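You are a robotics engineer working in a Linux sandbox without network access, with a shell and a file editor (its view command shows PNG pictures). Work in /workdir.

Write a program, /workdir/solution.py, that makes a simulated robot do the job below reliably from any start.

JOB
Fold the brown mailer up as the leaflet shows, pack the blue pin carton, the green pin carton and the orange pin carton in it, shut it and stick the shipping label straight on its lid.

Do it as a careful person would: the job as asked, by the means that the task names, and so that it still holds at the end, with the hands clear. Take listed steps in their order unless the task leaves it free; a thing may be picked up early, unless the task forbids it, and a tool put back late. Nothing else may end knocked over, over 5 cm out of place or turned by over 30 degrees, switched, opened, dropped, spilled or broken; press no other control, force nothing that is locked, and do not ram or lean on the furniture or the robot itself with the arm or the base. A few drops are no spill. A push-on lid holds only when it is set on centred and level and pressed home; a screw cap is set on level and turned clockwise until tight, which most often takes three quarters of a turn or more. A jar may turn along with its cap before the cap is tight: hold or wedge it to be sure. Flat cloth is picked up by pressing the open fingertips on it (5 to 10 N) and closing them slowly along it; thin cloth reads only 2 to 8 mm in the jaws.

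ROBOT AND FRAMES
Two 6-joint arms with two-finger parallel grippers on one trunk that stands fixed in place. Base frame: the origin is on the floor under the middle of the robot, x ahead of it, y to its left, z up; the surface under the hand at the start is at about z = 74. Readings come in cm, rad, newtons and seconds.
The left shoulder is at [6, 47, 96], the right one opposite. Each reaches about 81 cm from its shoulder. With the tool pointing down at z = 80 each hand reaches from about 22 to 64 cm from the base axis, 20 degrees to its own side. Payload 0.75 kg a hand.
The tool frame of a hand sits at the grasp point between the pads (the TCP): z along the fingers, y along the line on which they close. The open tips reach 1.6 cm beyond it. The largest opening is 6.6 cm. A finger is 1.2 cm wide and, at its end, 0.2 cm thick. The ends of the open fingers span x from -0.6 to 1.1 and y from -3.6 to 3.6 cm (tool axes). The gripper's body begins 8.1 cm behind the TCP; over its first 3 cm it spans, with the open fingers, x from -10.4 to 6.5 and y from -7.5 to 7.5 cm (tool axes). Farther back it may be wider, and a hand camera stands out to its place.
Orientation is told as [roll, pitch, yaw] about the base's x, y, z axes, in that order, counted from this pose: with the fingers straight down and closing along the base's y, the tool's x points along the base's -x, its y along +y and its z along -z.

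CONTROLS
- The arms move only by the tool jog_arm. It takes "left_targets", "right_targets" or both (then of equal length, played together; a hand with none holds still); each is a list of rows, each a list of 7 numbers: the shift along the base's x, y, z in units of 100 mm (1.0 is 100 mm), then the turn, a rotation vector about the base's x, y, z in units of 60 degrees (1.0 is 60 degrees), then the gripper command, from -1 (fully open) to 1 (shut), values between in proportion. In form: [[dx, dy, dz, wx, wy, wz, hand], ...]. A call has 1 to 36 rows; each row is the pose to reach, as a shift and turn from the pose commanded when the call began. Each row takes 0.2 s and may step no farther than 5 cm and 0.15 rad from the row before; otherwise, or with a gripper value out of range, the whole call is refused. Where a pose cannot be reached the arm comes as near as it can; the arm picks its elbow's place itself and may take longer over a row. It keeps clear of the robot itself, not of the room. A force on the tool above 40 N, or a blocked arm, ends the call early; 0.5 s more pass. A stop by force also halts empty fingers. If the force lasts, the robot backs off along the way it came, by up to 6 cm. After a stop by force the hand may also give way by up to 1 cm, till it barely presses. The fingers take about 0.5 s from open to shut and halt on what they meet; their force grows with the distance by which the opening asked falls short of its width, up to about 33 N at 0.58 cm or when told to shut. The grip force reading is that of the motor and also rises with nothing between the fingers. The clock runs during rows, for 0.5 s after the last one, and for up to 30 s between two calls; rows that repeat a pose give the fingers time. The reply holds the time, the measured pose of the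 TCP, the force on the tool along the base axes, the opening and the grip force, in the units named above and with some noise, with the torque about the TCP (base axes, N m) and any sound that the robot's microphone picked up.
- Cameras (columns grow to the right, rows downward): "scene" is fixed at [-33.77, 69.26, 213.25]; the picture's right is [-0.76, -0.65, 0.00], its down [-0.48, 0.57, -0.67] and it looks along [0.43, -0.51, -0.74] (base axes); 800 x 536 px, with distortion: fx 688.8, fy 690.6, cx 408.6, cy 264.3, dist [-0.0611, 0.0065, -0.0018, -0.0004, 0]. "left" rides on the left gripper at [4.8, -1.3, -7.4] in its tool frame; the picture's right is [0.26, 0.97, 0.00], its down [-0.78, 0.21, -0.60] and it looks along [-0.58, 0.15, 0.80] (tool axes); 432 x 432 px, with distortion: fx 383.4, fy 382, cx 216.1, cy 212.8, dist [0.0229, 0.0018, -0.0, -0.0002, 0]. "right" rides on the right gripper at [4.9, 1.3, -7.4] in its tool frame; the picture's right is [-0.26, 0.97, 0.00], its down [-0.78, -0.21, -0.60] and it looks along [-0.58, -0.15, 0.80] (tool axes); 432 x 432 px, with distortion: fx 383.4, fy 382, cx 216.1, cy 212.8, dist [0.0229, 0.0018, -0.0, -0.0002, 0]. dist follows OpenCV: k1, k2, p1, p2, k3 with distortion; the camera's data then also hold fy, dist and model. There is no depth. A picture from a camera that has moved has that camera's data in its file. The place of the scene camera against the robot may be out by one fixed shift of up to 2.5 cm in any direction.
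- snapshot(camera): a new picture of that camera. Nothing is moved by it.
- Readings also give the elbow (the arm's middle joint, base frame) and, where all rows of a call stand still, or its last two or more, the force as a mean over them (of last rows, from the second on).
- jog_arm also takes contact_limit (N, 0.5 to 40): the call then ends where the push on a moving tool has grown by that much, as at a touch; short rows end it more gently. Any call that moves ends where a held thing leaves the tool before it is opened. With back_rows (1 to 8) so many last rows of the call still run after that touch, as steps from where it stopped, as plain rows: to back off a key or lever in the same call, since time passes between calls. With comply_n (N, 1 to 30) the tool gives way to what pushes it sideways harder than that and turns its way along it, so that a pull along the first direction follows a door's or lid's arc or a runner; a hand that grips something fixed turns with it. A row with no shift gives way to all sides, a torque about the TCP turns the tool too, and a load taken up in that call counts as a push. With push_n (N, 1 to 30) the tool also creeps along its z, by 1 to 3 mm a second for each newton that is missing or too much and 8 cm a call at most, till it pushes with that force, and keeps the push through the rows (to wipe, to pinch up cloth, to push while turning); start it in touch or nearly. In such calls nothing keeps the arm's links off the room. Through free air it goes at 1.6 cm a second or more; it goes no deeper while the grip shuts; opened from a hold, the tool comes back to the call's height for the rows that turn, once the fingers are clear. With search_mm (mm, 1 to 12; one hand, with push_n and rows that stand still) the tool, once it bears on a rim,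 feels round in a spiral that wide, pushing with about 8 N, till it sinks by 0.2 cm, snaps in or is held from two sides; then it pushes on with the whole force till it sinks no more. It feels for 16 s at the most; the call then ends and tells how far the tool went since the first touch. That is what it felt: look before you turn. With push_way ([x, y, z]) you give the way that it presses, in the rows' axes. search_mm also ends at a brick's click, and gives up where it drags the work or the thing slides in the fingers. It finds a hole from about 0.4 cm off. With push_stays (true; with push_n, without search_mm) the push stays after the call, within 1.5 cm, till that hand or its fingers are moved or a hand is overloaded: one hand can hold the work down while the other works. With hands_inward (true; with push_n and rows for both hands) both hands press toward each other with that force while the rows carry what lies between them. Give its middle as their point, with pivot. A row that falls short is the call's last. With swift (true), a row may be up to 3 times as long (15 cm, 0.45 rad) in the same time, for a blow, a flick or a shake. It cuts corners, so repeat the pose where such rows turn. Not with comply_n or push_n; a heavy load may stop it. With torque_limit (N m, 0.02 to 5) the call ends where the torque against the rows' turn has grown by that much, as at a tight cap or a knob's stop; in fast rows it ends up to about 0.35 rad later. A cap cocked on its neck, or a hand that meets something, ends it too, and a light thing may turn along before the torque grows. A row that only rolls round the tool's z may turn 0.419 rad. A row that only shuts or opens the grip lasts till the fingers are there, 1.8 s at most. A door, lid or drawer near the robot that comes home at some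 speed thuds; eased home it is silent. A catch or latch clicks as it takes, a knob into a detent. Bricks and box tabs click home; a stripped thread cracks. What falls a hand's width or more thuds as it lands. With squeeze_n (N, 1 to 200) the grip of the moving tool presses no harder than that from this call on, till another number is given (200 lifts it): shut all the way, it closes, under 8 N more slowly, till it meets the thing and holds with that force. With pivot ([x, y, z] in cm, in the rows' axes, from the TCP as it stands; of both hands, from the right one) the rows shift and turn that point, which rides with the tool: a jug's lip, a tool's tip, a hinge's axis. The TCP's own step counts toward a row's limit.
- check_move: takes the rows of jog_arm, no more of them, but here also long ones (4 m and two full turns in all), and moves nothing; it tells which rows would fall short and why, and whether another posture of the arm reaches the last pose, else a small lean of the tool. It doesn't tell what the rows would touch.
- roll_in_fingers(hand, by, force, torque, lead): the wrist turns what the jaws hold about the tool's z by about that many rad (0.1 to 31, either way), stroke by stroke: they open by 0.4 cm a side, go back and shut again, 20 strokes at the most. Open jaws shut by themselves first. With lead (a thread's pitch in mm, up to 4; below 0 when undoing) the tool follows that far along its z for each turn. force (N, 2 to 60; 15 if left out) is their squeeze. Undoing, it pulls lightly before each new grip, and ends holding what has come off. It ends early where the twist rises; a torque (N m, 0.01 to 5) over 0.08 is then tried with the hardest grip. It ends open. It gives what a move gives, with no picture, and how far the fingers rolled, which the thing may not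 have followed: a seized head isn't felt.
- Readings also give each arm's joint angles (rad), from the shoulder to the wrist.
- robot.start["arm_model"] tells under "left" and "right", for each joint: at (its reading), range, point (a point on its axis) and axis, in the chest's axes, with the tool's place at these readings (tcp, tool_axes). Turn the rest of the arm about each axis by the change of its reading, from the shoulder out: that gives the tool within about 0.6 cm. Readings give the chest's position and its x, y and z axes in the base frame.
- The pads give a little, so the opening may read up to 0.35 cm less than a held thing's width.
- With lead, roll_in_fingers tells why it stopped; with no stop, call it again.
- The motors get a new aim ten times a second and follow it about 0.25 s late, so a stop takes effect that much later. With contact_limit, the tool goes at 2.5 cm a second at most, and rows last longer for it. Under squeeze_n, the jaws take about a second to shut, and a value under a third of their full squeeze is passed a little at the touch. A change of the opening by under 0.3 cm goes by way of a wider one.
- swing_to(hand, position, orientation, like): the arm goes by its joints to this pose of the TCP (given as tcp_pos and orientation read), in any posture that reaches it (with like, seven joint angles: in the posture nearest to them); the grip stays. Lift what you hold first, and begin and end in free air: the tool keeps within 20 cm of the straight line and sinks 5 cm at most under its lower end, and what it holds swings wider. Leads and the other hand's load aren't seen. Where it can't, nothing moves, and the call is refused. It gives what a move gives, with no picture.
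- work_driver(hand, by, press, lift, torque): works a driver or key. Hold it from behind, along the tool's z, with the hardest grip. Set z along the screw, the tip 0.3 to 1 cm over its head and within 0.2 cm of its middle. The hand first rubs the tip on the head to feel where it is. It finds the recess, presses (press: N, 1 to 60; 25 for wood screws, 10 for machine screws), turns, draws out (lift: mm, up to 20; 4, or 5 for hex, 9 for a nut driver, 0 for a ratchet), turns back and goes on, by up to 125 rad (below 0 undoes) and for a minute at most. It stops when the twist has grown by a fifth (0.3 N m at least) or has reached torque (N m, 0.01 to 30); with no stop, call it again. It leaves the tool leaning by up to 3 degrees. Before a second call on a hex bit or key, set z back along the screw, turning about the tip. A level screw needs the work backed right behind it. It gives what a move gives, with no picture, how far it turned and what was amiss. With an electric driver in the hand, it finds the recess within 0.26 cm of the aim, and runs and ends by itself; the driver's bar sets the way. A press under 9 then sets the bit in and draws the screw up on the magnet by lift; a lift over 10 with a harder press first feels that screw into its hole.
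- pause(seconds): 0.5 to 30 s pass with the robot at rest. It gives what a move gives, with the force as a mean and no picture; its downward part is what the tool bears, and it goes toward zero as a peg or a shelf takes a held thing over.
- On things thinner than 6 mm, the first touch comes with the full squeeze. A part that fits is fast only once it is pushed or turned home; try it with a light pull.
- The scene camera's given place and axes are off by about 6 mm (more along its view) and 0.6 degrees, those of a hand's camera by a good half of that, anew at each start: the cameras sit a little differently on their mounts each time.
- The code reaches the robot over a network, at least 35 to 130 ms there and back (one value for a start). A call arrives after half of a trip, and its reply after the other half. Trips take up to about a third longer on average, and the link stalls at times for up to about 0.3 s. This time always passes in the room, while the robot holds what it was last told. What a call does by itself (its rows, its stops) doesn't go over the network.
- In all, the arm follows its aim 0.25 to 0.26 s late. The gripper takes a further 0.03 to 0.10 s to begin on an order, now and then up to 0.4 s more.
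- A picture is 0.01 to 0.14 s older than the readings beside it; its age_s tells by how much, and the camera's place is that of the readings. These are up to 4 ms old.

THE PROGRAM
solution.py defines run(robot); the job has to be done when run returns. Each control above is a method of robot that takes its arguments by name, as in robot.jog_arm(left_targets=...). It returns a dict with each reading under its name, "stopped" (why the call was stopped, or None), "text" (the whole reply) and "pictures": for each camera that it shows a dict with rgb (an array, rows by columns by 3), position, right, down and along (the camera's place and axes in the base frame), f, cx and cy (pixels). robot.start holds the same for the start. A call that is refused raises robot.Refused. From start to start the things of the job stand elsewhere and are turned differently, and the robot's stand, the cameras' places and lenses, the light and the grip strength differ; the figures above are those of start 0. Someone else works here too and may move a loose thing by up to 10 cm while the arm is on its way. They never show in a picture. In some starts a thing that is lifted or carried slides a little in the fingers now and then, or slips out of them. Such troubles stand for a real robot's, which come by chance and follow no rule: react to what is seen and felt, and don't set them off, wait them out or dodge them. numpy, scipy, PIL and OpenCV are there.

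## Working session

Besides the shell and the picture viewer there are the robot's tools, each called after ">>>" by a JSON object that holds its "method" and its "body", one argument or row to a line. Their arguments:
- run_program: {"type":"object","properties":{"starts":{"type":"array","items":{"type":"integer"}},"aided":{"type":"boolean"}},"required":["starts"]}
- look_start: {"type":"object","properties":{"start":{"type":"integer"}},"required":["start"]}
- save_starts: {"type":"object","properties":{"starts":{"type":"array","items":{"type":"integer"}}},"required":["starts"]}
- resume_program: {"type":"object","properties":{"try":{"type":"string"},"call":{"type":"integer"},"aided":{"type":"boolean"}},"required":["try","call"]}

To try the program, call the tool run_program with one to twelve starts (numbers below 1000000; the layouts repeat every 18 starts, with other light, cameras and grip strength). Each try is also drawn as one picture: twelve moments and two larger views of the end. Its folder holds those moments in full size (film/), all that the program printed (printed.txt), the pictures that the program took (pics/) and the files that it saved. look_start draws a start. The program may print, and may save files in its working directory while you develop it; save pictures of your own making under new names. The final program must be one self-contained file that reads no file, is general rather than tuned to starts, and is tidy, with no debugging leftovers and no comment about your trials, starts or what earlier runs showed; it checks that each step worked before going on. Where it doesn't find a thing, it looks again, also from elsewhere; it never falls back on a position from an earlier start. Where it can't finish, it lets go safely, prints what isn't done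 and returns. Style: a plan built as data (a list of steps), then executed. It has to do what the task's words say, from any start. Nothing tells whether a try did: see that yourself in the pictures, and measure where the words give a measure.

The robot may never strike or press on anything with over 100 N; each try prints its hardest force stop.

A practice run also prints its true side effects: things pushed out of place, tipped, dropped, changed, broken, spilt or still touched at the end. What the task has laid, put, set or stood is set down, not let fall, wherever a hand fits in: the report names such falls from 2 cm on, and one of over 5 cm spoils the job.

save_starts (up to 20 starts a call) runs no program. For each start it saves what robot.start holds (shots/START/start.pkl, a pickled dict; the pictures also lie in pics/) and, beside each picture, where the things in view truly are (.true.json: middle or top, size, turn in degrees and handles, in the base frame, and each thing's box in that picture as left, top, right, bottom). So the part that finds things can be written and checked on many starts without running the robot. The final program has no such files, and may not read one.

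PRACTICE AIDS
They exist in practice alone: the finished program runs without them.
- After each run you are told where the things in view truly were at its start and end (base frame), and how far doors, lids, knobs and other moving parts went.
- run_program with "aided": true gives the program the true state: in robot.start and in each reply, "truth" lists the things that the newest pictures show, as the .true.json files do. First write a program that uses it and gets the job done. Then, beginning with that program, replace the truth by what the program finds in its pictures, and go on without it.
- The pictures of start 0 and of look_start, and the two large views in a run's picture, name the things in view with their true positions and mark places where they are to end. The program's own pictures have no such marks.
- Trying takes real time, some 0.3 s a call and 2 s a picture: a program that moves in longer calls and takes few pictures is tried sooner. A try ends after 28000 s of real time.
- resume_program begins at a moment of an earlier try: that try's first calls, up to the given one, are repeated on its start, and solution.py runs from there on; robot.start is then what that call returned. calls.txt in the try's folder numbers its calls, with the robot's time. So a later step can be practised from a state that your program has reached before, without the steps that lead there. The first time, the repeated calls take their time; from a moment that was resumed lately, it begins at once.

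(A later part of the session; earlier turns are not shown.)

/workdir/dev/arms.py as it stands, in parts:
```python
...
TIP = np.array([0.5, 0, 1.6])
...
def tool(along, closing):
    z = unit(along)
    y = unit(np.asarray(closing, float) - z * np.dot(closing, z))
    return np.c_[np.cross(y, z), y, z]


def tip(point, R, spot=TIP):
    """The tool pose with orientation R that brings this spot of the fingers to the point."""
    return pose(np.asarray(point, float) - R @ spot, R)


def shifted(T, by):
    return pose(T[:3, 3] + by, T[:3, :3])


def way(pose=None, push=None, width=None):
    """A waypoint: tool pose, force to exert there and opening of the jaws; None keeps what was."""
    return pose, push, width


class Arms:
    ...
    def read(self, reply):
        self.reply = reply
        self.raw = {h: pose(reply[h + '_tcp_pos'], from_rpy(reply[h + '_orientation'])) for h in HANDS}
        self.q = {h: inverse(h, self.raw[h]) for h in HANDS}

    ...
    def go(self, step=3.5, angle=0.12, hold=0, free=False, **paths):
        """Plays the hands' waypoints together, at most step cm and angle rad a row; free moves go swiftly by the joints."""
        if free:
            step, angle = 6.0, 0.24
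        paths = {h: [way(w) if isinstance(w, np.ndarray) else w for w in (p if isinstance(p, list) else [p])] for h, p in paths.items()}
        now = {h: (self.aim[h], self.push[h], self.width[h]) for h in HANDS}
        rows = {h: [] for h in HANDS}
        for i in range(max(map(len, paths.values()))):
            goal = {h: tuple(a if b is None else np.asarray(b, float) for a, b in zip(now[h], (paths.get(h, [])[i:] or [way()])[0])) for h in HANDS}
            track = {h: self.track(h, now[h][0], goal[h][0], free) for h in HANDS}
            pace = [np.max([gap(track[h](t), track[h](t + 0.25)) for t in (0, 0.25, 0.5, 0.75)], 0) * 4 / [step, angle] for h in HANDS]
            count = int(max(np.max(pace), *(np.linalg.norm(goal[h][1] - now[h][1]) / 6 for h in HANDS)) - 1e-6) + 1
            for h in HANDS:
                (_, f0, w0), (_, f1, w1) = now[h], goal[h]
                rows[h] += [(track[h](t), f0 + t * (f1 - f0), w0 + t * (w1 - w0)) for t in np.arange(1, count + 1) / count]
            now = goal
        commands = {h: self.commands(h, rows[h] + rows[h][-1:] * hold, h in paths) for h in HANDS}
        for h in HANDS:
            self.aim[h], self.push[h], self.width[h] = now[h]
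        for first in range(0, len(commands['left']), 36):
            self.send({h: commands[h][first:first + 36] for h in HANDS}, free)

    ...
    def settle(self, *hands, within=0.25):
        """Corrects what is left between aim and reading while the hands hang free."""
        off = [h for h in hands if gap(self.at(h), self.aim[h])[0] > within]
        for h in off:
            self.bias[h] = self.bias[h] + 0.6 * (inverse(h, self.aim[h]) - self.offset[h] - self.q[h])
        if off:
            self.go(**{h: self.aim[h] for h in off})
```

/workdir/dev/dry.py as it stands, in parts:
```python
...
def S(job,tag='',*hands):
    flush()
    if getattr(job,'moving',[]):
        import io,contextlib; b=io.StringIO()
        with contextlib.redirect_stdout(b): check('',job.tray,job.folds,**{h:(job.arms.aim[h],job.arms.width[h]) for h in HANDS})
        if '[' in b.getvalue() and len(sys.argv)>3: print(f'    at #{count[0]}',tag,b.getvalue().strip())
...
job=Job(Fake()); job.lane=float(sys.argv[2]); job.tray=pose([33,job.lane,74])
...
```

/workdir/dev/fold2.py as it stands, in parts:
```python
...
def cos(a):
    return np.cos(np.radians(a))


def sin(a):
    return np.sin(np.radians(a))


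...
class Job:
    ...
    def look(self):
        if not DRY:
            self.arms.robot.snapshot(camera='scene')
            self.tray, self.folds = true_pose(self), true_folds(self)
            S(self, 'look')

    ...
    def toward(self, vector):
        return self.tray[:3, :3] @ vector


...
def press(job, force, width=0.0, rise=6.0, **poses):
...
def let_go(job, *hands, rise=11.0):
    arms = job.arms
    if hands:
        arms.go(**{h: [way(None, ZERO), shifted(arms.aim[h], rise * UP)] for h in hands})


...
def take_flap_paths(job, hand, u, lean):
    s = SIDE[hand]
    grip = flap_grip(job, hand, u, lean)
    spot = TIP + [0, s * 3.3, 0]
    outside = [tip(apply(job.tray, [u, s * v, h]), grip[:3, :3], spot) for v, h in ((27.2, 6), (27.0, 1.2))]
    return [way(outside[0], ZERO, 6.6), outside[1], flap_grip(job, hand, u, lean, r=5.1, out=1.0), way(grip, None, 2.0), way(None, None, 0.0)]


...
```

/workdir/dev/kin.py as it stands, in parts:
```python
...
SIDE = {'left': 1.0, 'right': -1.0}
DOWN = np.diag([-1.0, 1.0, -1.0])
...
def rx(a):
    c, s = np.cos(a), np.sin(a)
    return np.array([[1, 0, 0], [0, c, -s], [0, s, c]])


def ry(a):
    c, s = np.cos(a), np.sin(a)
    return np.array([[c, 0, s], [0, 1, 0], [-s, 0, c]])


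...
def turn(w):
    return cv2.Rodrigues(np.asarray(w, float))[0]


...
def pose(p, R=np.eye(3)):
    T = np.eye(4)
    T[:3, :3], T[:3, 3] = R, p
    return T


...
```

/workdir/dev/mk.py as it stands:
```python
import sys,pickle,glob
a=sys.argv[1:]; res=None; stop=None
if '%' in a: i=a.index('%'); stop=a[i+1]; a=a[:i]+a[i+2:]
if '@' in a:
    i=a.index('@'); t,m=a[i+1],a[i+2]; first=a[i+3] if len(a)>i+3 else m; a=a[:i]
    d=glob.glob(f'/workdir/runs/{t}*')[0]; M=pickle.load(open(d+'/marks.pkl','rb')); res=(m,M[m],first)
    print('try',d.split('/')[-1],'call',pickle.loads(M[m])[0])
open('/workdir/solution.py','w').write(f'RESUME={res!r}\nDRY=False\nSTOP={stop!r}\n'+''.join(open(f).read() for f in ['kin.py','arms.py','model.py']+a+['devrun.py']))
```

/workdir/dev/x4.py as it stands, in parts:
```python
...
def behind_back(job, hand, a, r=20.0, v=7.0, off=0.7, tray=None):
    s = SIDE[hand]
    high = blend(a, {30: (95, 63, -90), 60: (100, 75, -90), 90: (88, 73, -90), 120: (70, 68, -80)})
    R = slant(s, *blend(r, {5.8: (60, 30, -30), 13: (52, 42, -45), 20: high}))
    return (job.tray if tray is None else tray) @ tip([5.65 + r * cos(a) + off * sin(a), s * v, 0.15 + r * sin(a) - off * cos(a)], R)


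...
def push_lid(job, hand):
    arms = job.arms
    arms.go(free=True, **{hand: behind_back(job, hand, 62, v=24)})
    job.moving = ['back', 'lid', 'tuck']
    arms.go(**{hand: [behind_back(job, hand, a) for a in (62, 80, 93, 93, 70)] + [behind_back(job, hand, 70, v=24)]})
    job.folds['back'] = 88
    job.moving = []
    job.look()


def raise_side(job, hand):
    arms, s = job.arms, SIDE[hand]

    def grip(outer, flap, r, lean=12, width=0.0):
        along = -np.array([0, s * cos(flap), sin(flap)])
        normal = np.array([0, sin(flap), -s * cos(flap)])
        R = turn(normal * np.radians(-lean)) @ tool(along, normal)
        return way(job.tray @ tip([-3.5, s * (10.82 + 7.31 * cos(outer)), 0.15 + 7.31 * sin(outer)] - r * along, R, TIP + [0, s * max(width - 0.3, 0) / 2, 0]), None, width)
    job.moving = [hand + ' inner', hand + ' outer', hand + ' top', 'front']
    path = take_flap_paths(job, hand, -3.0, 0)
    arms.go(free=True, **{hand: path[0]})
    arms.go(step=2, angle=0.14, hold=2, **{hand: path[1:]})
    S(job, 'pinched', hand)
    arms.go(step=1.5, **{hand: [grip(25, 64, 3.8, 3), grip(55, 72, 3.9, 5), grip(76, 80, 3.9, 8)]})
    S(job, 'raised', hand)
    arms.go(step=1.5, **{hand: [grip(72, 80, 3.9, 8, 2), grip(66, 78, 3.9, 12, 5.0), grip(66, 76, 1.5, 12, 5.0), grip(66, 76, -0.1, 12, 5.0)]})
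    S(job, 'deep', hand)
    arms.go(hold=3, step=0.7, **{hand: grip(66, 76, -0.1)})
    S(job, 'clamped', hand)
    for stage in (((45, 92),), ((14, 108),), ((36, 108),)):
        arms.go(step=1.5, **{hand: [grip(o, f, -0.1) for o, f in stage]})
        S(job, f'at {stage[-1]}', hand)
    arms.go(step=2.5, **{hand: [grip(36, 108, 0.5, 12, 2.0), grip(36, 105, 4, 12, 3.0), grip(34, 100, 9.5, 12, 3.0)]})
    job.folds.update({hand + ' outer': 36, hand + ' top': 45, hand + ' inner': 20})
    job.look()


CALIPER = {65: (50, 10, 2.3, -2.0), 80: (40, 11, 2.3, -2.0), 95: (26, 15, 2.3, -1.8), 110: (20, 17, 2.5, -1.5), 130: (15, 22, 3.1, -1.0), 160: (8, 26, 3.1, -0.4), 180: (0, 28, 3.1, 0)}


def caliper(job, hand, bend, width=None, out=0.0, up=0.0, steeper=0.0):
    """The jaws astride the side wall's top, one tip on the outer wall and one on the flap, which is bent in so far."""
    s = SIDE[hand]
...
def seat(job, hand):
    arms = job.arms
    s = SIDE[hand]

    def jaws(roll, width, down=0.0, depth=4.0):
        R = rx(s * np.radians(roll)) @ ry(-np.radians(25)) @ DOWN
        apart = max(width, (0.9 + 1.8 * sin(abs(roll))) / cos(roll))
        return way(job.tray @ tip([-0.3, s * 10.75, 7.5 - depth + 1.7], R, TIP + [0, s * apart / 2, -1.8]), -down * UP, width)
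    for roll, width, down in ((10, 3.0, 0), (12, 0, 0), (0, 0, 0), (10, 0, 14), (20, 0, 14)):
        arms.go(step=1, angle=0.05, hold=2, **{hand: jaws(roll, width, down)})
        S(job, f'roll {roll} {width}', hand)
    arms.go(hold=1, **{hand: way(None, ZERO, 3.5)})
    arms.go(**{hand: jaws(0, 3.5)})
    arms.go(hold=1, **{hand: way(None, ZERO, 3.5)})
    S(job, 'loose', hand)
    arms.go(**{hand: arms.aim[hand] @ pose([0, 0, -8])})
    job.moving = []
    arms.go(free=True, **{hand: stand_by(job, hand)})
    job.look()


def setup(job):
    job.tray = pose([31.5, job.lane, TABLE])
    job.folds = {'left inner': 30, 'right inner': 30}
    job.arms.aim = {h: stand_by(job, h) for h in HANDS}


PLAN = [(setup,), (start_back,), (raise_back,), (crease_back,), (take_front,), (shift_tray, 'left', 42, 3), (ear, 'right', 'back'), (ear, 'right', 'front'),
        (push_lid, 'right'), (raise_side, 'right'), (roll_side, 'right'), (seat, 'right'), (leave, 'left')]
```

>>> {"method": "resume_program", "body": {
  "try": "038_start7",
  "call": 106,
  "aided": true
}}

```text
start 7: the program ran to its end; ended at 209 s after 13 calls; force stops 0; side effects: none; picture: runs/041_start7/film.png
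truly, at the start (base frame, cm): brown mailer middle [34.5, -1.0, 74.1], turned -88.0 degrees; blue pin carton middle [51.0, 28.6, 74.8], turned -180.0 degrees; brown mailer inside top [34.9, -1.0, 74.3], turned -88.0 degrees; green pin carton middle [52.8, 21.8, 74.8], turned -9.0 degrees; orange pin carton middle [55.2, 35.8, 74.8], turned -17.0 degrees; shipping label middle [43.1, -52.7, 81.5], turned -108.0 degrees; brown mailer right outer wall middle [35.1, -15.5, 74.1], turned to -0.0 degrees (shut 90.0, open 0.0); brown mailer left inner wall middle [33.7, 21.4, 74.1], turned to 0.0 degrees (shut 90.0, open 0.0); brown mailer right front ear middle [25.8, -14.4, 74.1], turned to -0.0 degrees (shut 90.0, open 0.0); brown mailer left wall top middle [33.8, 17.5, 74.1], turned to 0.0 degrees (shut 90.0, open 0.0); brown mailer right wall top middle [35.2, -19.5, 74.1], turned to 0.0 degrees (shut 90.0, open 0.0); brown mailer front wall middle [25.2, -1.4, 74.1], turned to -0.0 degrees (shut 90.0, open 0.0); brown mailer right back ear middle [44.2, -13.7, 74.1], turned to 0.0 degrees (shut 90.0, open 0.0); brown mailer left outer wall middle [34.0, 13.5, 74.1], turned to -0.0 degrees (shut 90.0, open 0.0); brown mailer back wall middle [43.8, -0.7, 74.1], turned to -0.0 degrees (shut 90.0, open 0.0); brown mailer left back ear middle [43.2, 12.3, 74.1], turned to 0.0 degrees (shut 90.0, open 0.0)
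truly, at the end (base frame, cm): brown mailer middle [44.4, 3.2, 74.1], turned -92.0 degrees; blue pin carton middle [34.3, 48.1, 74.8], turned -90.0 degrees; brown mailer inside top [44.8, 3.2, 74.3], turned -92.0 degrees; green pin carton middle [26.4, 47.9, 74.8], turned 90.0 degrees; orange pin carton middle [42.4, 48.6, 74.8], turned -91.0 degrees; shipping label middle [43.1, -52.7, 81.5], turned -108.0 degrees; brown mailer left front ear middle [37.0, 16.4, 76.9], turned to 0.1 degrees (shut 90.0, open 0.0); brown mailer front wall middle [36.5, 3.4, 77.0], turned to 51.9 degrees (shut 90.0, open 0.0); brown mailer right wall top middle [44.0, -12.3, 80.2], turned to 40.8 degrees (shut 90.0, open 0.0); brown mailer left lid wing middle [52.4, 15.3, 86.7], turned to 0.1 degrees (shut 90.0, open 0.0); brown mailer left outer wall middle [44.9, 17.7, 74.1], turned to -0.0 degrees (shut 90.0, open 0.0); brown mailer right inner wall middle [44.1, -8.9, 81.9], turned to 66.0 degrees (shut 90.0, open 0.0); brown mailer lid middle [52.0, 2.9, 86.8], turned to 0.6 degrees (shut 90.0, open 0.0); brown mailer left back ear middle [51.8, 15.9, 77.5], turned to -17.3 degrees (shut 90.0, open 0.0); brown mailer right front ear middle [38.3, -7.4, 78.5], turned to 84.4 degrees (shut 90.0, open 0.0); brown mailer left wall top middle [45.0, 21.6, 74.2], turned to 0.5 degrees (shut 90.0, open 0.0)
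truly, parts that move: brown mailer right outer wall turns from 90 (shut) to 0 (open) degrees: -0 at the start, -0 to 90.3 on the way, 51.2 at the end; brown mailer left inner wall turns from 90 (shut) to 0 (open) degrees: 0 at the start, 0 to 29.2 on the way, 29.2 at the end; brown mailer right front ear turns from 90 (shut) to 0 (open) degrees: -0 at the start, -0 to 90 on the way, 84.4 at the end; brown mailer left wall top turns from 90 (shut) to 0 (open) degrees: 0 at the start, 0 to 0.5 on the way, 0.5 at the end; brown mailer right wall top turns from 90 (shut) to 0 (open) degrees: 0 at the start, 0 to 75.1 on the way, 40.8 at the end; brown mailer front wall turns from 90 (shut) to 0 (open) degrees: -0 at the start, -0 to 91.9 on the way, 51.9 at the end; brown mailer right back ear turns from 90 (shut) to 0 (open) degrees: 0 at the start, 0 to 0 on the way, 0 at the end; brown mailer left outer wall turns from 90 (shut) to 0 (open) degrees: -0 at the start, -0 to 0.5 on the way, -0 at the end
```

```bash
cd /workdir; cat $(ls -d runs/* | tail -1)/out.txt | cut -c1-220 | sed 's/ l: e.*w0\.[0-9]* |/ |/'
```

```text
== seat_right call 106 t 189.5
[107] roll 10 3.0 r: e[-0.05  0.07  0.09] F[-3. -4.  2.] w3.04 | [42.4, 3.5, 74.1] y2 t0 front=91 back=83 Li~29 Lbe=-17 Ro=89 Rt=70 Ri=88 Rfe=90 Rbe~81
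[108] roll 12 0 r: e[0.09 0.19 0.03] F[3. 5. 2.] w1.2 | [42.5, 3.6, 74.1] y2 t0 front=91 back=83 Li~29 Lbe=-17 Ro=90 Rt=68 Ri=112 Rfe=90 Rbe~81
[109] roll 0 0 r: e[ 0.06  0.26 -0.05] F[ 4.  6. -1.] w0.84 | [42.4, 3.6, 74.2] y2 t0 front=91 back=83 Li~29 Lbe=-17 Ro=90 Rt=60 Ri=119 Rfe=90 Rbe~81
[110] roll 10 0 r: e[-0.08  0.19 -0.06] F[-3. -5. 15.] w1.05 | [42.4, 3.5, 74.1] y2 t0 front=91 back=83 Li~29 Lbe=-17 Ro=90 Rt=72 Ri=108 Rfe=90 Rbe~81
[111] roll 20 0 r: e[0.07 0.06 0.2 ] F[ -5. -13.  18.] w1.53 | [42.4, 3.6, 74.2] y2 t0 front=91 back=83 Li~29 Lbe=-17 Ro=90 Rt=65 Ri=115 Rfe=90 Rbe~81
[114] loose r: e[-0.08 -0.02 -0.43] F[-1. -3.  1.] w3.53 | [42.3, 3.4, 74.1] y1 t0 front=91 back=82 Li~29 Lbe=-17 Ro=88 Rt=58 Ri=92 Rfe=89 Rbe~81
[117] look | [42.2, 3.4, 74.1] y0 t0 front=92 back=82 Li=29 Lbe=-17 Ro~51 Rt=41 Ri=66 Rfe~88 Rbe~81
== leave_left call 117 t 205.8
[119] look | [44.4, 3.2, 74.1] y-2 t0 front=52 back~81 Li~29 Lbe=-17 Ro~51 Rt=41 Ri=66 Rfe=84 Rbe~81
== end call 119 t 208.4
```

```bash
cd /workdir/dev; python3 - <<'E'
s=open('arms.py').read()
s=s.replace("""        if free:
            step, angle = 6.0, 0.24
""","""        if free:
            step, angle = 6.0, 0.24
            self.bias.update({h: np.zeros(6) for h in paths})
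""").replace("self.bias[h] + 0.6 *","self.bias[h] + 0.75 *")
open('arms.py','w').write(s)
s=open('x4.py').read()
a=s.index("def raise_side"); b=s.index("CALIPER =")
s=s[:a]+'''def raise_side(job, hand):
    arms, s = job.arms, SIDE[hand]

    def grip(outer, flap, r, lean=12, width=0.0, inward=0.0):
        along = -np.array([0, s * cos(flap), sin(flap)])
        normal = np.array([0, sin(flap), -s * cos(flap)])
        R = turn(normal * np.radians(-lean)) @ tool(along, normal)
        hinge = np.array([-3.5, s * (10.82 + 7.31 * cos(outer)), 0.15 + 7.31 * sin(outer)])
        return way(job.tray @ tip(hinge - r * along - s * inward * normal, R, TIP + [0, s * max(width - 0.3, 0) / 2, 0]), None, width)

    def fork(outer, flap):
        return grip(outer, flap, -0.7 * cos(flap - outer), inward=0.3 * sin(flap - outer))
    job.moving = [hand + ' inner', hand + ' outer', hand + ' top', 'front']
    path = take_flap_paths(job, hand, -3.0, 0)
    arms.go(free=True, **{hand: path[0]})
    arms.go(step=2, angle=0.14, hold=2, **{hand: path[1:]})
    S(job, 'pinched', hand)
    arms.go(step=1.5, **{hand: [grip(25, 64, 3.8, 3), grip(55, 70, 3.9, 5), grip(72, 78, 3.9, 8)]})
    S(job, 'raised', hand)
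    arms.go(step=1.5, **{hand: [grip(68, 76, 3.9, 8, 2), grip(62, 74, 3.9, 12, 5.0), grip(62, 70, 1.5, 12, 5.0), grip(62, 68, -0.9, 12, 5.0)]})
    S(job, 'deep', hand)
    arms.go(hold=3, step=0.7, **{hand: grip(62, 66, -0.8)})
    S(job, 'clamped', hand)
    for stage in (((42, 88),), ((20, 104), (3, 112)), ((36, 108),)):
        arms.go(step=1.5, **{hand: [fork(o, f) for o, f in stage]})
        S(job, f'at {stage[-1]}', hand)
    arms.go(step=2.5, **{hand: [grip(36, 108, 0.5, 12, 2.0), grip(36, 105, 4, 12, 3.0), grip(34, 100, 9.5, 12, 3.0)]})
    job.folds.update({hand + ' outer': 36, hand + ' top': 50, hand + ' inner': 20})
    job.look()


'''+s[b:]
a=s.index("    for roll, width, down in ((10, 3.0, 0)"); b=s.index("def setup")
s=s[:a]+'''    for roll, width, down in ((10, 3.0, 0), (12, 0, 0), (0, 0, 0), (10, 0, 14), (4, 0.9, 8), (0, 1.4, 0), (0, 3.5, 0)):
        arms.go(step=1, angle=0.05, hold=2, **{hand: jaws(roll, width, down)})
        S(job, f'roll {roll} {width}', hand)
    arms.go(**{hand: arms.aim[hand] @ pose([0, 0, -7])})
    job.moving = []
    job.look()


def press_ridge(job, hand):
    arms, s = job.arms, SIDE[hand]
    T = job.tray @ tip([-0.5, s * 10.15, 7.7], rx(-s * np.radians(60)) @ ry(-np.radians(10)) @ DOWN, np.array([0.5, s * 0.72, 0.3]))
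    press(job, 26, rise=3, **{hand: T})
    let_go(job, hand, rise=4)
    job.look()


'''+s[b:]
s=s.replace("(seat, 'right'),","(seat, 'right'), (press_ridge, 'right'),")
open('x4.py','w').write(s)
E
python3 dry.py fold2.py,x1.py,x4.py 3 | tail -14 | cut -c1-200; python3 mk.py fold2.py x1.py x4.py @ 035 raise_side_right
```

```text
  #59 line 767 seat n=9: [r right front ear 0.0 finger@6] [hands 0.3 @5] [r lid 0.5 stub@6] [r tuck 0.5 stub@6] [r right back ear 0.5 finger@6]
  #60 line 767 seat n=3: [hands 1.1 @0]
  #61 line 767 seat n=7: [r lid 0.5 stub@0] [r tuck 0.5 stub@4] [r right front ear 0.0 finger@0] [r right back ear 0.5 finger@0] [hands 0.8 @0]
  #62 line 767 seat n=6: [r lid 0.5 stub@3] [r tuck 0.5 stub@0] [r right front ear 0.0 finger@1] [r right back ear 0.5 finger@3] [hands 0.8 @3]
  #63 line 767 seat n=5: [r lid 0.5 stub@0] [r tuck 0.5 stub@2] [r right front ear 0.0 finger@1] [r right back ear 0.5 finger@1] [hands 0.8 @0]
  #64 line 767 seat n=4: [r lid 0.5 stub@0] [r tuck 0.5 stub@1] [r right front ear 0.0 finger@0] [r right back ear 0.6 finger@0] [hands 1.7 @0]
  #65 line 767 seat n=4: [r lid 0.5 stub@0] [r tuck 0.5 stub@0] [r right front ear 0.1 finger@0] [r right back ear 0.6 finger@0] [hands 1.0 @1]
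  #66 line 769 seat n=2: [hands 0.9 @0]
== press_ridge ('right',) 138 # 66
  #67 line 49 press n=8: [r tuck 0.0 stub@1]
  #69 line 52 press n=2: [r right top 0.5 finger@1] [r right outer 0.5 finger@1]
  #71 line 60 let_go n=7: [r right outer 0.5 finger@0] [r right top 0.5 finger@0]
== leave ('left',) 146 # 71
end 148.00000000000003
try 035_start7 call 90
```

>>> {"method": "resume_program", "body": {
  "try": "035_start7",
  "call": 90,
  "aided": true
}}

```text
start 7: the program ran to its end; ended at 214 s after 33 calls; force stops 0; side effects: none; picture: runs/042_start7/film.png
truly, at the start (base frame, cm): brown mailer middle [34.5, -1.0, 74.1], turned -88.0 degrees; blue pin carton middle [51.0, 28.6, 74.8], turned -180.0 degrees; brown mailer inside top [34.9, -1.0, 74.3], turned -88.0 degrees; green pin carton middle [52.8, 21.8, 74.8], turned -9.0 degrees; orange pin carton middle [55.2, 35.8, 74.8], turned -17.0 degrees; shipping label middle [43.1, -52.7, 81.5], turned -108.0 degrees; brown mailer right outer wall middle [35.1, -15.5, 74.1], turned to -0.0 degrees (shut 90.0, open 0.0); brown mailer left inner wall middle [33.7, 21.4, 74.1], turned to 0.0 degrees (shut 90.0, open 0.0); brown mailer right front ear middle [25.8, -14.4, 74.1], turned to -0.0 degrees (shut 90.0, open 0.0); brown mailer left wall top middle [33.8, 17.5, 74.1], turned to 0.0 degrees (shut 90.0, open 0.0); brown mailer right wall top middle [35.2, -19.5, 74.1], turned to 0.0 degrees (shut 90.0, open 0.0); brown mailer front wall middle [25.2, -1.4, 74.1], turned to -0.0 degrees (shut 90.0, open 0.0); brown mailer right back ear middle [44.2, -13.7, 74.1], turned to 0.0 degrees (shut 90.0, open 0.0); brown mailer left outer wall middle [34.0, 13.5, 74.1], turned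 to -0.0 degrees (shut 90.0, open 0.0); brown mailer back wall middle [43.8, -0.7, 74.1], turned to -0.0 degrees (shut 90.0, open 0.0); brown mailer left back ear middle [43.2, 12.3, 74.1], turned to 0.0 degrees (shut 90.0, open 0.0)
truly, at the end (base frame, cm): brown mailer middle [44.2, 3.5, 74.1], turned -89.0 degrees; blue pin carton middle [34.3, 48.1, 74.8], turned -90.0 degrees; brown mailer inside top [44.6, 3.5, 74.3], turned -89.0 degrees; green pin carton middle [26.4, 47.9, 74.8], turned 90.0 degrees; orange pin carton middle [42.4, 48.6, 74.8], turned -91.0 degrees; shipping label middle [43.1, -52.7, 81.5], turned -108.0 degrees; brown mailer right inner wall middle [44.4, -8.7, 81.9], turned to 65.0 degrees (shut 90.0, open 0.0); brown mailer right front ear middle [38.5, -7.4, 78.5], turned to 84.3 degrees (shut 90.0, open 0.0); brown mailer right outer wall middle [44.4, -9.7, 77.0], turned to 50.4 degrees (shut 90.0, open 0.0); brown mailer right lid wing middle [51.9, -8.8, 86.8], turned to 0.1 degrees (shut 90.0, open 0.0); brown mailer right back ear middle [48.1, -7.3, 78.0], turned to 81.3 degrees (shut 90.0, open 0.0); brown mailer left front ear middle [36.2, 16.4, 76.9], turned to 0.1 degrees (shut 90.0, open 0.0); brown mailer front wall middle [36.3, 3.4, 77.0], turned to 51.9 degrees (shut 90.0, open 0.0); brown mailer lid middle [51.7, 3.6, 86.8], turned to 0.6 degrees (shut 90.0, open 0.0); brown mailer left lid wing middle [51.5, 16.0, 86.8], turned to 0.1 degrees (shut 90.0, open 0.0); brown mailer left outer wall middle [44.0, 18.0, 74.1], turned to -0.0 degrees (shut 90.0, open 0.0)
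truly, parts that move: brown mailer right outer wall turns from 90 (shut) to 0 (open) degrees: -0 at the start, -0 to 90.3 on the way, 50.4 at the end; brown mailer left inner wall turns from 90 (shut) to 0 (open) degrees: 0 at the start, 0 to 29.2 on the way, 29.2 at the end; brown mailer right front ear turns from 90 (shut) to 0 (open) degrees: -0 at the start, -0 to 90 on the way, 84.3 at the end; brown mailer left wall top turns from 90 (shut) to 0 (open) degrees: 0 at the start, 0 to 0.5 on the way, 0.5 at the end; brown mailer right wall top turns from 90 (shut) to 0 (open) degrees: 0 at the start, 0 to 75.4 on the way, 45.5 at the end; brown mailer front wall turns from 90 (shut) to 0 (open) degrees: -0 at the start, -0 to 92.4 on the way, 51.9 at the end; brown mailer right back ear turns from 90 (shut) to 0 (open) degrees: 0 at the start, 0 to 81.3 on the way, 81.3 at the end; brown mailer left outer wall turns from 90 (shut) to 0 (open) degrees: -0 at the start, -0 to 0.7 on the way, -0 at the end
```

```bash
cd /workdir; cat $(ls -d runs/* | tail -1)/out.txt | cut -c1-220 | sed 's/ l: e.*w0\.[0-9]* |/ |/'
```

```text
== raise_side_right call 90 t 160.7
[92] pinched r: e[-0.06  0.21 -0.17] F[-2.  0.  1.] w0.21 | [41.9, 3.1, 74.2] y-1 t0 front=92 back=91 Li~29 Lbe=-17 Ro=2 Ri=54 Rfe=84 Rbe~81
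[93] raised r: e[-0.28 -0.09 -0.68] F[-3. -5. -2.] w0.21 | [41.9, 3.1, 74.3] y-1 t1 front=92 back=86 Li~29 Lbe=-17 Ro=69 Ri=13 Rfe=89 Rbe~81
[94] deep r: e[ 0.9  -0.7   1.01] F[ -5. -12.  20.] w5.17 | [42.2, 3.5, 74.1] y1 t0 front=92 back=84 Li~29 Lbe=-17 Ro=57 Ri=36 Rfe=88 Rbe~81
[95] clamped r: e[-0.16  0.24 -0.27] F[3. 8. 1.] w0.27 | [42.1, 3.5, 74.1] y0 t0 front=92 back=83 Li~29 Lbe=-17 Ro=60 Ri=12 Rfe=89 Rbe~81
[96] at (42, 88) r: e[-0.4   0.94  0.32] F[-3.  0.  4.] w0.78 | [42.0, 3.4, 74.2] y0 t0 front=92 back=83 Li~29 Lbe=-17 Ro=49 Ri=23 Rfe=89 Rbe~81
[97] at (3, 112) r: e[0.05 0.04 0.74] F[ -8. -10.  15.] w0.27 | [42.2, 3.5, 74.1] y1 t0 front=92 back=83 Li~29 Lbe=-17 Ro=10 Ri=18 Rfe=87 Rbe~81
[98] at (36, 108) r: e[ 0.02 -0.3  -0.47] F[ 1. -1. -3.] w0.27 | [42.2, 3.5, 74.1] y1 t0 front=92 back=83 Li~29 Lbe=-17 Ro=29 Ri=17 Rfe=88 Rbe~81
[100] look | [42.2, 3.5, 74.1] y1 t0 front=92 back=83 Li~29 Lbe=-17 Ro=28 Rt=45 Ri=29 Rfe=88 Rbe~81
== roll_side_right call 100 t 178.6
[102] near r: e[-0.13 -0.18 -0.37] F[-0. -2. -2.] w6.59 | [42.3, 3.5, 74.1] y1 t0 front=92 back=83 Li~29 Lbe=-17 Ro=47 Rt=61 Ri=40 Rfe=88 Rbe~81
[103] bend 65 r: e[ 0.25 -0.31 -0.23] F[-2. -4.  2.] w5.75 | [42.3, 3.5, 74.2] y1 t0 front=92 back=82 Li~29 Lbe=-17 Ro=85 Rt=46 Ri=34 Rfe=89 Rbe~81
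[104] bend 95 r: e[-0.01 -0.15 -0.07] F[-3. -4.  2.] w5.38 | [42.3, 3.5, 74.1] y1 t0 front=92 back=82 Li~29 Lbe=-17 Ro=87 Rt=58 Ri=40 Rfe=89 Rbe~81
[105] bend 130 r: e[-0.05  0.11  0.21] F[-1. -5.  2.] w3.95 | [42.3, 3.6, 74.1] y1 t0 front=91 back=82 Li~29 Lbe=-17 Ro=89 Rt=70 Ri=55 Rfe=90 Rbe~81
[106] bend 160 r: e[-0.26  0.1   0.03] F[-5. -5.  4.] w1.91 | [42.4, 3.6, 74.1] y2 t0 front=91 back=82 Li~29 Lbe=-17 Ro=90 Rt=72 Ri=89 Rfe=90 Rbe~81
== seat_right call 106 t 189.5
[107] roll 10 3.0 r: e[-0.13 -0.15  0.16] F[-6. -7.  3.] w3.07 | [42.5, 3.6, 74.1] y2 t0 front=91 back=82 Li~29 Lbe=-17 Ro=89 Rt=75 Ri=83 Rfe=90 Rbe~81
[108] roll 12 0 r: e[0.26 0.04 0.13] F[-3. -4. -0.] w1.15 | [42.6, 3.8, 74.2] y3 t0 front=91 back=82 Li~29 Lbe=-17 Ro=90 Rt=69 Ri=111 Rfe=90 Rbe~81
[109] roll 0 0 r: e[0.17 0.02 0.05] F[ 4.  5. -0.] w0.84 | [42.6, 3.8, 74.2] y3 t0 front=91 back=82 Li~29 Lbe=-17 Ro=90 Rt=61 Ri=119 Rfe=90 Rbe~81
[110] roll 10 0 r: e[ 0.08 -0.01  0.03] F[-3. -3. 16.] w1.05 | [42.5, 3.7, 74.1] y2 t0 front=91 back=82 Li~29 Lbe=-17 Ro=90 Rt=73 Ri=107 Rfe=90 Rbe~81
[111] roll 4 0.9 r: e[-0.05 -0.02 -0.3 ] F[5. 5. 2.] w0.97 | [42.5, 3.7, 74.1] y2 t0 front=91 back=82 Li~29 Lbe=-17 Ro=90 Rt=71 Ri=109 Rfe=90 Rbe~81
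[112] roll 0 1.4 r: e[-0.04 -0.1  -0.37] F[ 2.  5. -2.] w1.43 | [42.5, 3.7, 74.1] y2 t0 front=91 back=82 Li~29 Lbe=-17 Ro=90 Rt=69 Ri=110 Rfe=90 Rbe~81
[113] roll 0 3.5 r: e[ 0.05 -0.05  0.  ] F[-3. -5.  2.] w3.51 | [42.5, 3.7, 74.1] y2 t0 front=91 back=82 Li~29 Lbe=-17 Ro=90 Rt=60 Ri=87 Rfe=90 Rbe~81
[115] look | [42.4, 3.7, 74.1] y2 t0 front=92 back=82 Li~29 Lbe=-17 Ro=51 Rt~46 Ri=65 Rfe=88 Rbe~81
== press_ridge_right call 115 t 203.2
[119] press r: e[ 0.01  0.04 -0.07] F[ 3.  4. 24.] w0.0 | [42.4, 3.7, 74.1] y2 t0 front=92 back=83 Li~29 Lbe=-17 Ro=59 Rt~46 Ri=77 Rfe=88 Rbe~81
[121] look | [42.4, 3.7, 74.1] y2 t0 front=92 back=83 Li~29 Lbe=-17 Ro=51 Rt~46 Ri=65 Rfe=88 Rbe~81
== leave_left call 121 t 211.4
[123] look | [44.2, 3.5, 74.1] y1 t0 front=52 back=81 Li~29 Lbe~-17 Ro=50 Rt~46 Ri~65 Rfe=84 Rbe=81
== end call 123 t 214.0
```

```bash
cd /workdir/dev; python3 - <<'E'
s=open('x4.py').read()
a=s.index("    arms.go(step=1.5, **{hand: [grip(68, 76, 3.9, 8, 2)"); b=s.index("CALIPER =")
s=s[:a]+'''    arms.go(step=1.5, **{hand: [grip(66, 80, 3.9, 8, 2), grip(62, 84, 3.9, 12, 3.0), grip(62, 84, 1.5, 12, 3.0), grip(62, 82, -0.8, 12, 3.0)]})
    S(job, 'deep', hand)
    arms.go(hold=3, step=0.7, **{hand: [grip(62, 76, -0.7, 12, 1.5), grip(62, 72, -0.6)]})
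    S(job, 'clamped', hand)
    for stage in (((42, 88),), ((22, 104), (8, 112)), ((45, 112), (84, 112))):
        arms.go(step=1.5, **{hand: [fork(o, f) for o, f in stage]})
        S(job, f'at {stage[-1]}', hand)
    arms.go(step=2.5, **{hand: [fork(52, 112), grip(50, 112, 0.5, 12, 2.5), grip(50, 112, 4, 12, 4.0), grip(48, 112, 9.5, 12, 4.0)]})
    job.folds.update({hand + ' outer': 48, hand + ' top': 45, hand + ' inner': 25})
    job.look()


'''+s[b:]
s=s.replace("(push_lid, 'right'), (raise_side, 'right'),","(raise_side, 'right'), (push_lid, 'right'),")
open('x4.py','w').write(s)
E
python3 dry.py fold2.py,x1.py,x4.py 3 | sed -n '/== raise_side/,/== seat/p' | cut -c1-200; python3 mk.py fold2.py x1.py x4.py @ 035 push_lid_right raise_side_right
```

```text
== raise_side ('right',) 89 # 41
  #43 line 716 raise_side n=9: [r feeder 0.3 rail@2]
  #48 line 725 raise_side n=5: [r right front ear 0.0 rail@4]
  #49 line 725 raise_side n=7: [hands 0.1 @6]
  #50 line 727 raise_side n=8: [hands 0.1 @7] [r right front ear 0.1 finger@2]
== push_lid ('right',) 108 # 50
  #51 line 693 push_lid n=14: [r tuck 0.0 stub@0] [hands 1.5 @0]
== roll_side ('right',) 115 # 52
  #58 line 752 roll_side n=2: [r right front ear 0.6 finger@1]
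== seat ('right',) 126 # 58
try 035_start7 call 87
```

```bash
cd /workdir/dev; python3 - <<'E'
s=open('x4.py').read()
s=s.replace("((22, 104), (8, 112)), ((45, 112), (84, 112)))","((22, 104), (8, 110)), ((45, 108), (84, 104)))")
s=s.replace("[fork(52, 112), grip(50, 112, 0.5, 12, 2.5), grip(50, 112, 4, 12, 4.0), grip(48, 112, 9.5, 12, 4.0)]","[fork(52, 104), grip(50, 104, 1.0, 12, 2.5), grip(50, 104, 4, 12, 4.0), grip(48, 100, 9.5, 12, 4.0)]")
s=s.replace("arms.go(free=True, **{hand: behind_back(job, hand, 62, v=24)})","arms.go(free=True, **{hand: [shifted(arms.aim[hand], job.toward([-3, SIDE[hand] * 10, 1])), behind_back(job, hand, 62, v=24)]})")
open('x4.py','w').write(s)
E
python3 dry.py fold2.py,x1.py,x4.py 3 | sed -n '/== raise_side/,/== seat/p' | cut -c1-200; python3 mk.py fold2.py x1.py x4.py @ 035 push_lid_right raise_side_right
```

```text
== raise_side ('right',) 89 # 41
  #43 line 716 raise_side n=9: [r feeder 0.3 rail@2]
  #48 line 725 raise_side n=5: [r right front ear 0.2 rail@4]
  #49 line 725 raise_side n=6: [hands 1.1 @5]
== push_lid ('right',) 107 # 50
== roll_side ('right',) 115 # 52
  #58 line 752 roll_side n=2: [r right front ear 0.6 finger@1]
== seat ('right',) 126 # 58
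try 035_start7 call 87
```

>>> {"method": "resume_program", "body": {
  "try": "035_start7",
  "call": 87,
  "aided": true
}}

```text
start 7: the program ran to its end; ended at 218 s after 38 calls; force stops 0; side effects: none; picture: runs/043_start7/film.png
truly, at the start (base frame, cm): brown mailer middle [34.5, -1.0, 74.1], turned -88.0 degrees; blue pin carton middle [51.0, 28.6, 74.8], turned -180.0 degrees; brown mailer inside top [34.9, -1.0, 74.3], turned -88.0 degrees; green pin carton middle [52.8, 21.8, 74.8], turned -9.0 degrees; orange pin carton middle [55.2, 35.8, 74.8], turned -17.0 degrees; shipping label middle [43.1, -52.7, 81.5], turned -108.0 degrees; brown mailer right outer wall middle [35.1, -15.5, 74.1], turned to -0.0 degrees (shut 90.0, open 0.0); brown mailer left inner wall middle [33.7, 21.4, 74.1], turned to 0.0 degrees (shut 90.0, open 0.0); brown mailer right front ear middle [25.8, -14.4, 74.1], turned to -0.0 degrees (shut 90.0, open 0.0); brown mailer left wall top middle [33.8, 17.5, 74.1], turned to 0.0 degrees (shut 90.0, open 0.0); brown mailer right wall top middle [35.2, -19.5, 74.1], turned to 0.0 degrees (shut 90.0, open 0.0); brown mailer front wall middle [25.2, -1.4, 74.1], turned to -0.0 degrees (shut 90.0, open 0.0); brown mailer right back ear middle [44.2, -13.7, 74.1], turned to 0.0 degrees (shut 90.0, open 0.0); brown mailer left outer wall middle [34.0, 13.5, 74.1], turned to -0.0 degrees (shut 90.0, open 0.0); brown mailer back wall middle [43.8, -0.7, 74.1], turned to -0.0 degrees (shut 90.0, open 0.0); brown mailer left back ear middle [43.2, 12.3, 74.1], turned to 0.0 degrees (shut 90.0, open 0.0)
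truly, at the end (base frame, cm): brown mailer middle [44.8, 3.4, 74.1], turned -89.0 degrees; blue pin carton middle [34.3, 48.1, 74.8], turned -90.0 degrees; brown mailer inside top [45.2, 3.4, 74.3], turned -89.0 degrees; green pin carton middle [26.4, 47.9, 74.8], turned 90.0 degrees; orange pin carton middle [42.4, 48.6, 74.8], turned -91.0 degrees; shipping label middle [43.1, -52.7, 81.5], turned -108.0 degrees; brown mailer right inner wall middle [45.1, -9.2, 81.8], turned to 78.1 degrees (shut 90.0, open 0.0); brown mailer right front ear middle [39.2, -7.5, 78.5], turned to 84.4 degrees (shut 90.0, open 0.0); brown mailer right wall top middle [45.1, -12.4, 79.9], turned to 28.5 degrees (shut 90.0, open 0.0); brown mailer right outer wall middle [45.1, -9.9, 76.9], turned to 48.1 degrees (shut 90.0, open 0.0); brown mailer right lid wing middle [52.7, -8.9, 86.7], turned to 0.1 degrees (shut 90.0, open 0.0); brown mailer right back ear middle [48.8, -7.4, 78.0], turned to 81.3 degrees (shut 90.0, open 0.0); brown mailer left front ear middle [36.7, 16.2, 76.9], turned to 0.1 degrees (shut 90.0, open 0.0); brown mailer front wall middle [36.9, 3.2, 77.0], turned to 51.9 degrees (shut 90.0, open 0.0); brown mailer lid middle [52.4, 3.5, 86.8], turned to 0.4 degrees (shut 90.0, open 0.0); brown mailer left lid wing middle [52.1, 15.9, 86.7], turned to 0.1 degrees (shut 90.0, open 0.0)
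truly, parts that move: brown mailer right outer wall turns from 90 (shut) to 0 (open) degrees: -0 at the start, -0.1 to 90.4 on the way, 48.1 at the end; brown mailer left inner wall turns from 90 (shut) to 0 (open) degrees: 0 at the start, 0 to 29.2 on the way, 29.2 at the end; brown mailer right front ear turns from 90 (shut) to 0 (open) degrees: -0 at the start, -0 to 153.2 on the way, 84.4 at the end; brown mailer left wall top turns from 90 (shut) to 0 (open) degrees: 0 at the start, 0 to 0.6 on the way, 0.5 at the end; brown mailer right wall top turns from 90 (shut) to 0 (open) degrees: 0 at the start, -2.6 to 59.4 on the way, 28.5 at the end; brown mailer front wall turns from 90 (shut) to 0 (open) degrees: -0 at the start, -0 to 93.2 on the way, 51.9 at the end; brown mailer right back ear turns from 90 (shut) to 0 (open) degrees: 0 at the start, -18 to 149.7 on the way, 81.3 at the end; brown mailer left outer wall turns from 90 (shut) to 0 (open) degrees: -0 at the start, -0 to 0.9 on the way, 0.3 at the end
```

```bash
cd /workdir; cat $(ls -d runs/* | tail -1)/out.txt | cut -c1-220 | sed 's/ l: e.*w0\.[0-9]* |/ |/'
```

```text
== raise_side_right call 87 t 152.2
[89] pinched r: e[-0.16  0.17 -0.05] F[-2. -1.  1.] w0.21 | [41.9, 3.1, 74.1] y-1 t0 front=92 back=79 Li~29 Lbe=-17 Ro=2 Rt=6 Ri=54 Rfe=84 Rbe=81
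[90] raised r: e[-0.3  -0.32 -0.68] F[-4. -5. -4.] w0.21 | [42.0, 3.1, 74.2] y-1 t1 front=92 back=79 Li~29 Lbe=-17 Ro=67 Rt=-3 Ri=14 Rfe=89 Rbe=83
[91] deep r: e[ 0.42 -1.39 -0.36] F[-3. -8.  7.] w3.42 | [42.1, 3.3, 74.1] y0 t0 front=92 back=79 Li~29 Lbe~-17 Ro=24 Rt=13 Ri=97 Rfe=87 Rbe=81
[92] clamped r: e[ 0.57 -1.34 -0.56] F[-0. -6.  0.] w2.04 | [42.1, 3.3, 74.1] y0 t0 front=92 back=79 Li~29 Lbe~-17 Ro=7 Rt=10 Ri=101 Rfe=86 Rbe=81
[93] at (42, 88) r: e[ 0.54 -0.63  0.47] F[-3. -7.  7.] w0.78 | [42.1, 3.3, 74.2] y0 t0 front=92 back=79 Li~29 Lbe=-17 Rt=3 Ri=104 Rfe=84 Rbe=81
[94] at (8, 110) r: e[0.43 2.31 2.72] F[-2.  5. 24.] w0.8 | [42.1, 3.3, 74.2] y0 t0 front=92 back=79 Li~29 Lbe=-17 Ri=127 Rfe=84 Rbe=81
[95] at (84, 104) r: e[ 0.77 -1.83 -0.21] F[ -7. -14.   5.] w1.2 | [42.3, 3.5, 74.1] y1 t0 front=91 back=79 Li~29 Lbe~-17 Ro=24 Rt=6 Ri=106 Rfe=85 Rbe=81
[97] look | [42.3, 3.5, 74.1] y1 t0 front=92 back=79 Li~29 Lbe=-17 Ro~24 Ri=64 Rfe=85 Rbe=81
== push_lid_right call 97 t 171.4
[100] look | [42.3, 3.5, 74.1] y1 t0 front=92 back=91 Li=29 Lbe=-17 Ro~24 Ri~64 Rfe=84 Rbe~81
== roll_side_right call 100 t 179.4
[102] near r: e[ 0.04 -0.17 -0.21] F[-1. -1. -1.] w6.59 | [42.3, 3.5, 74.1] y1 t0 front=91 back=87 Li~29 Lbe=-17 Ro=42 Rt=5 Ri=100 Rfe=87 Rbe=82
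[103] bend 65 r: e[ 0.35 -0.56 -0.23] F[-2. -5.  2.] w5.73 | [42.3, 3.5, 74.2] y1 t0 front=92 back=84 Li~29 Lbe=-17 Ro=81 Rt=2 Ri=80 Rfe=89 Rbe=88
[104] bend 95 r: e[-0.06 -0.15 -0.05] F[-2. -3.  1.] w5.33 | [42.3, 3.5, 74.1] y1 t0 front=92 back=84 Li~29 Lbe=-17 Ro=87 Rt=5 Ri=95 Rfe=89 Rbe=89
[105] bend 130 r: e[-0.11  0.05  0.12] F[-3. -4.  2.] w3.61 | [42.3, 3.6, 74.1] y1 t0 front=91 back=84 Li~29 Lbe=-17 Ro=90 Rt=8 Ri=122 Rfe=90 Rbe=90
[106] bend 160 r: e[-0.37  0.27  0.04] F[-5. -4.  3.] w2.08 | [42.4, 3.6, 74.1] y1 t0 front=91 back=84 Li~29 Lbe~-17 Ro=90 Rt=17 Ri=136 Rfe=90 Rbe=90
== seat_right call 106 t 190.3
[107] roll 10 3.0 r: e[ 0.1  -0.05  0.26] F[-0. -0.  3.] w2.94 | [42.6, 3.8, 74.1] y3 t0 front=91 back=84 Li~29 Lbe~-17 Ro=90 Rt=23 Ri=133 Rfe=90 Rbe=90
[108] roll 12 0 r: e[0.16 0.37 0.21] F[2. 4. 2.] w1.81 | [42.7, 3.8, 74.1] y3 t0 front=91 back=85 Li~29 Lbe~-17 Ro=90 Rt=40 Ri=129 Rfe=90 Rbe=90
[109] roll 0 0 r: e[0.18 0.11 0.04] F[ 3.  5. -0.] w0.9 | [42.6, 3.8, 74.1] y3 t0 front=91 back=85 Li~29 Lbe~-17 Ro=90 Rt=54 Ri=124 Rfe=90 Rbe=90
[110] roll 10 0 r: e[ 0.05 -0.01  0.01] F[-2. -4. 17.] w1.03 | [42.6, 3.7, 74.1] y2 t0 front=91 back=85 Li~29 Lbe~-17 Ro=90 Rt=59 Ri=120 Rfe=90 Rbe=90
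   ! 111 ['stopped in row 5 (right hand): the held thing left the tool; the commanded pose is now the measured one']
[112] roll 4 0.9 r: e[-0.35  0.1  -0.16] F[-1.  2.  0.] w1.24 | [42.5, 3.6, 74.2] y1 t0 front=91 back=85 Li~29 Lbe~-17 Ro=90 Rt=51 Ri=124 Rfe=90 Rbe=90
[113] roll 0 1.4 r: e[0.59 0.15 0.58] F[3. 4. 0.] w1.47 | [42.7, 3.8, 74.2] y3 t0 front=91 back=85 Li~29 Lbe~-17 Ro=90 Rt=45 Ri=124 Rfe=90 Rbe=90
[114] roll 0 3.5 r: e[0.7  0.16 1.32] F[-4. -7.  0.] w3.55 | [42.6, 3.8, 74.1] y2 t0 front=91 back=85 Li~29 Lbe~-17 Ro=90 Rt=38 Ri=98 Rfe=90 Rbe=90
[116] look | [42.4, 3.8, 74.1] y1 t0 front=92 back=85 Li~29 Lbe~-17 Ro=51 Rt=31 Ri=78 Rfe=88 Rbe=82
== press_ridge_right call 116 t 206.8
[121] press r: e[ 0.    0.05 -0.05] F[ 4.  6. 20.] w0.0 | [42.4, 3.8, 74.1] y1 t0 front=92 back=82 Li~29 Lbe~-17 Ro=48 Rt=29 Ri=89 Rfe=88 Rbe=85
[123] look | [42.4, 3.8, 74.1] y1 t0 front=92 back=82 Li~29 Lbe~-17 Ro=48 Rt=28 Ri=78 Rfe=88 Rbe=81
== leave_left call 123 t 215.7
[125] look | [44.8, 3.4, 74.1] y1 t0 front=52 back~81 Li~29 Lbe~-17 Ro=48 Rt=28 Ri=78 Rfe=84 Rbe=81
== end call 125 t 218.1
```

```bash
cd /workdir/dev; python3 mk.py fold2.py x1.py x4.py % press_ridge_right @ 042 roll_side_right push_lid_right
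```

```text
try 042_start7 call 100
```

>>> {"method": "resume_program", "body": {
  "try": "042_start7",
  "call": 100,
  "aided": true
}}

```text
start 7: the program ran to its end; ended at 213 s after 18 calls; force stops 0; side effects: mailer front is still touched; picture: runs/044_start7/film.png
truly, at the start (base frame, cm): brown mailer middle [34.5, -1.0, 74.1], turned -88.0 degrees; blue pin carton middle [51.0, 28.6, 74.8], turned -180.0 degrees; brown mailer inside top [34.9, -1.0, 74.3], turned -88.0 degrees; green pin carton middle [52.8, 21.8, 74.8], turned -9.0 degrees; orange pin carton middle [55.2, 35.8, 74.8], turned -17.0 degrees; shipping label middle [43.1, -52.7, 81.5], turned -108.0 degrees; brown mailer right outer wall middle [35.1, -15.5, 74.1], turned to -0.0 degrees (shut 90.0, open 0.0); brown mailer left inner wall middle [33.7, 21.4, 74.1], turned to 0.0 degrees (shut 90.0, open 0.0); brown mailer right front ear middle [25.8, -14.4, 74.1], turned to -0.0 degrees (shut 90.0, open 0.0); brown mailer left wall top middle [33.8, 17.5, 74.1], turned to 0.0 degrees (shut 90.0, open 0.0); brown mailer right wall top middle [35.2, -19.5, 74.1], turned to 0.0 degrees (shut 90.0, open 0.0); brown mailer front wall middle [25.2, -1.4, 74.1], turned to -0.0 degrees (shut 90.0, open 0.0); brown mailer right back ear middle [44.2, -13.7, 74.1], turned to 0.0 degrees (shut 90.0, open 0.0); brown mailer left outer wall middle [34.0, 13.5, 74.1], turned to -0.0 degrees (shut 90.0, open 0.0); brown mailer back wall middle [43.8, -0.7, 74.1], turned to -0.0 degrees (shut 90.0, open 0.0); brown mailer left back ear middle [43.2, 12.3, 74.1], turned to 0.0 degrees (shut 90.0, open 0.0)
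truly, at the end (base frame, cm): brown mailer middle [42.3, 3.6, 74.1], turned -89.0 degrees; blue pin carton middle [34.3, 48.1, 74.8], turned -90.0 degrees; brown mailer inside top [42.7, 3.7, 74.3], turned -89.0 degrees; green pin carton middle [26.4, 47.9, 74.8], turned 90.0 degrees; orange pin carton middle [42.4, 48.6, 74.8], turned -91.0 degrees; shipping label middle [43.1, -52.7, 81.5], turned -108.0 degrees; brown mailer right inner wall middle [42.6, -8.3, 81.6], turned to 66.1 degrees (shut 90.0, open 0.0); brown mailer left front ear middle [36.5, 16.5, 77.7], turned to 0.1 degrees (shut 90.0, open 0.0); brown mailer front wall middle [36.8, 3.5, 77.8], turned to 91.7 degrees (shut 90.0, open 0.0); brown mailer right front ear middle [39.6, -7.0, 77.6], turned to 88.0 degrees (shut 90.0, open 0.0); brown mailer right wall top middle [42.7, -11.7, 80.2], turned to 45.4 degrees (shut 90.0, open 0.0); brown mailer right outer wall middle [42.6, -9.5, 77.0], turned to 51.1 degrees (shut 90.0, open 0.0); brown mailer right lid wing middle [49.5, -8.6, 86.8], turned to 0.1 degrees (shut 90.0, open 0.0); brown mailer left outer wall middle [42.0, 18.1, 74.2], turned to 0.3 degrees (shut 90.0, open 0.0); brown mailer back wall middle [48.4, 3.8, 77.8], turned to 84.0 degrees (shut 90.0, open 0.0); brown mailer left back ear middle [48.8, 16.7, 77.6], turned to -17.2 degrees (shut 90.0, open 0.0)
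truly, parts that move: brown mailer right outer wall turns from 90 (shut) to 0 (open) degrees: -0 at the start, -0 to 90.3 on the way, 51.1 at the end; brown mailer left inner wall turns from 90 (shut) to 0 (open) degrees: 0 at the start, 0 to 29.2 on the way, 29.2 at the end; brown mailer right front ear turns from 90 (shut) to 0 (open) degrees: -0 at the start, -0 to 90 on the way, 88 at the end; brown mailer left wall top turns from 90 (shut) to 0 (open) degrees: 0 at the start, 0 to 0.5 on the way, 0.5 at the end; brown mailer right wall top turns from 90 (shut) to 0 (open) degrees: 0 at the start, 0 to 78.6 on the way, 45.4 at the end; brown mailer front wall turns from 90 (shut) to 0 (open) degrees: -0 at the start, -0 to 92.4 on the way, 91.7 at the end; brown mailer right back ear turns from 90 (shut) to 0 (open) degrees: 0 at the start, 0 to 0 on the way, 0 at the end; brown mailer left outer wall turns from 90 (shut) to 0 (open) degrees: -0 at the start, -0 to 0.7 on the way, 0.3 at the end
```

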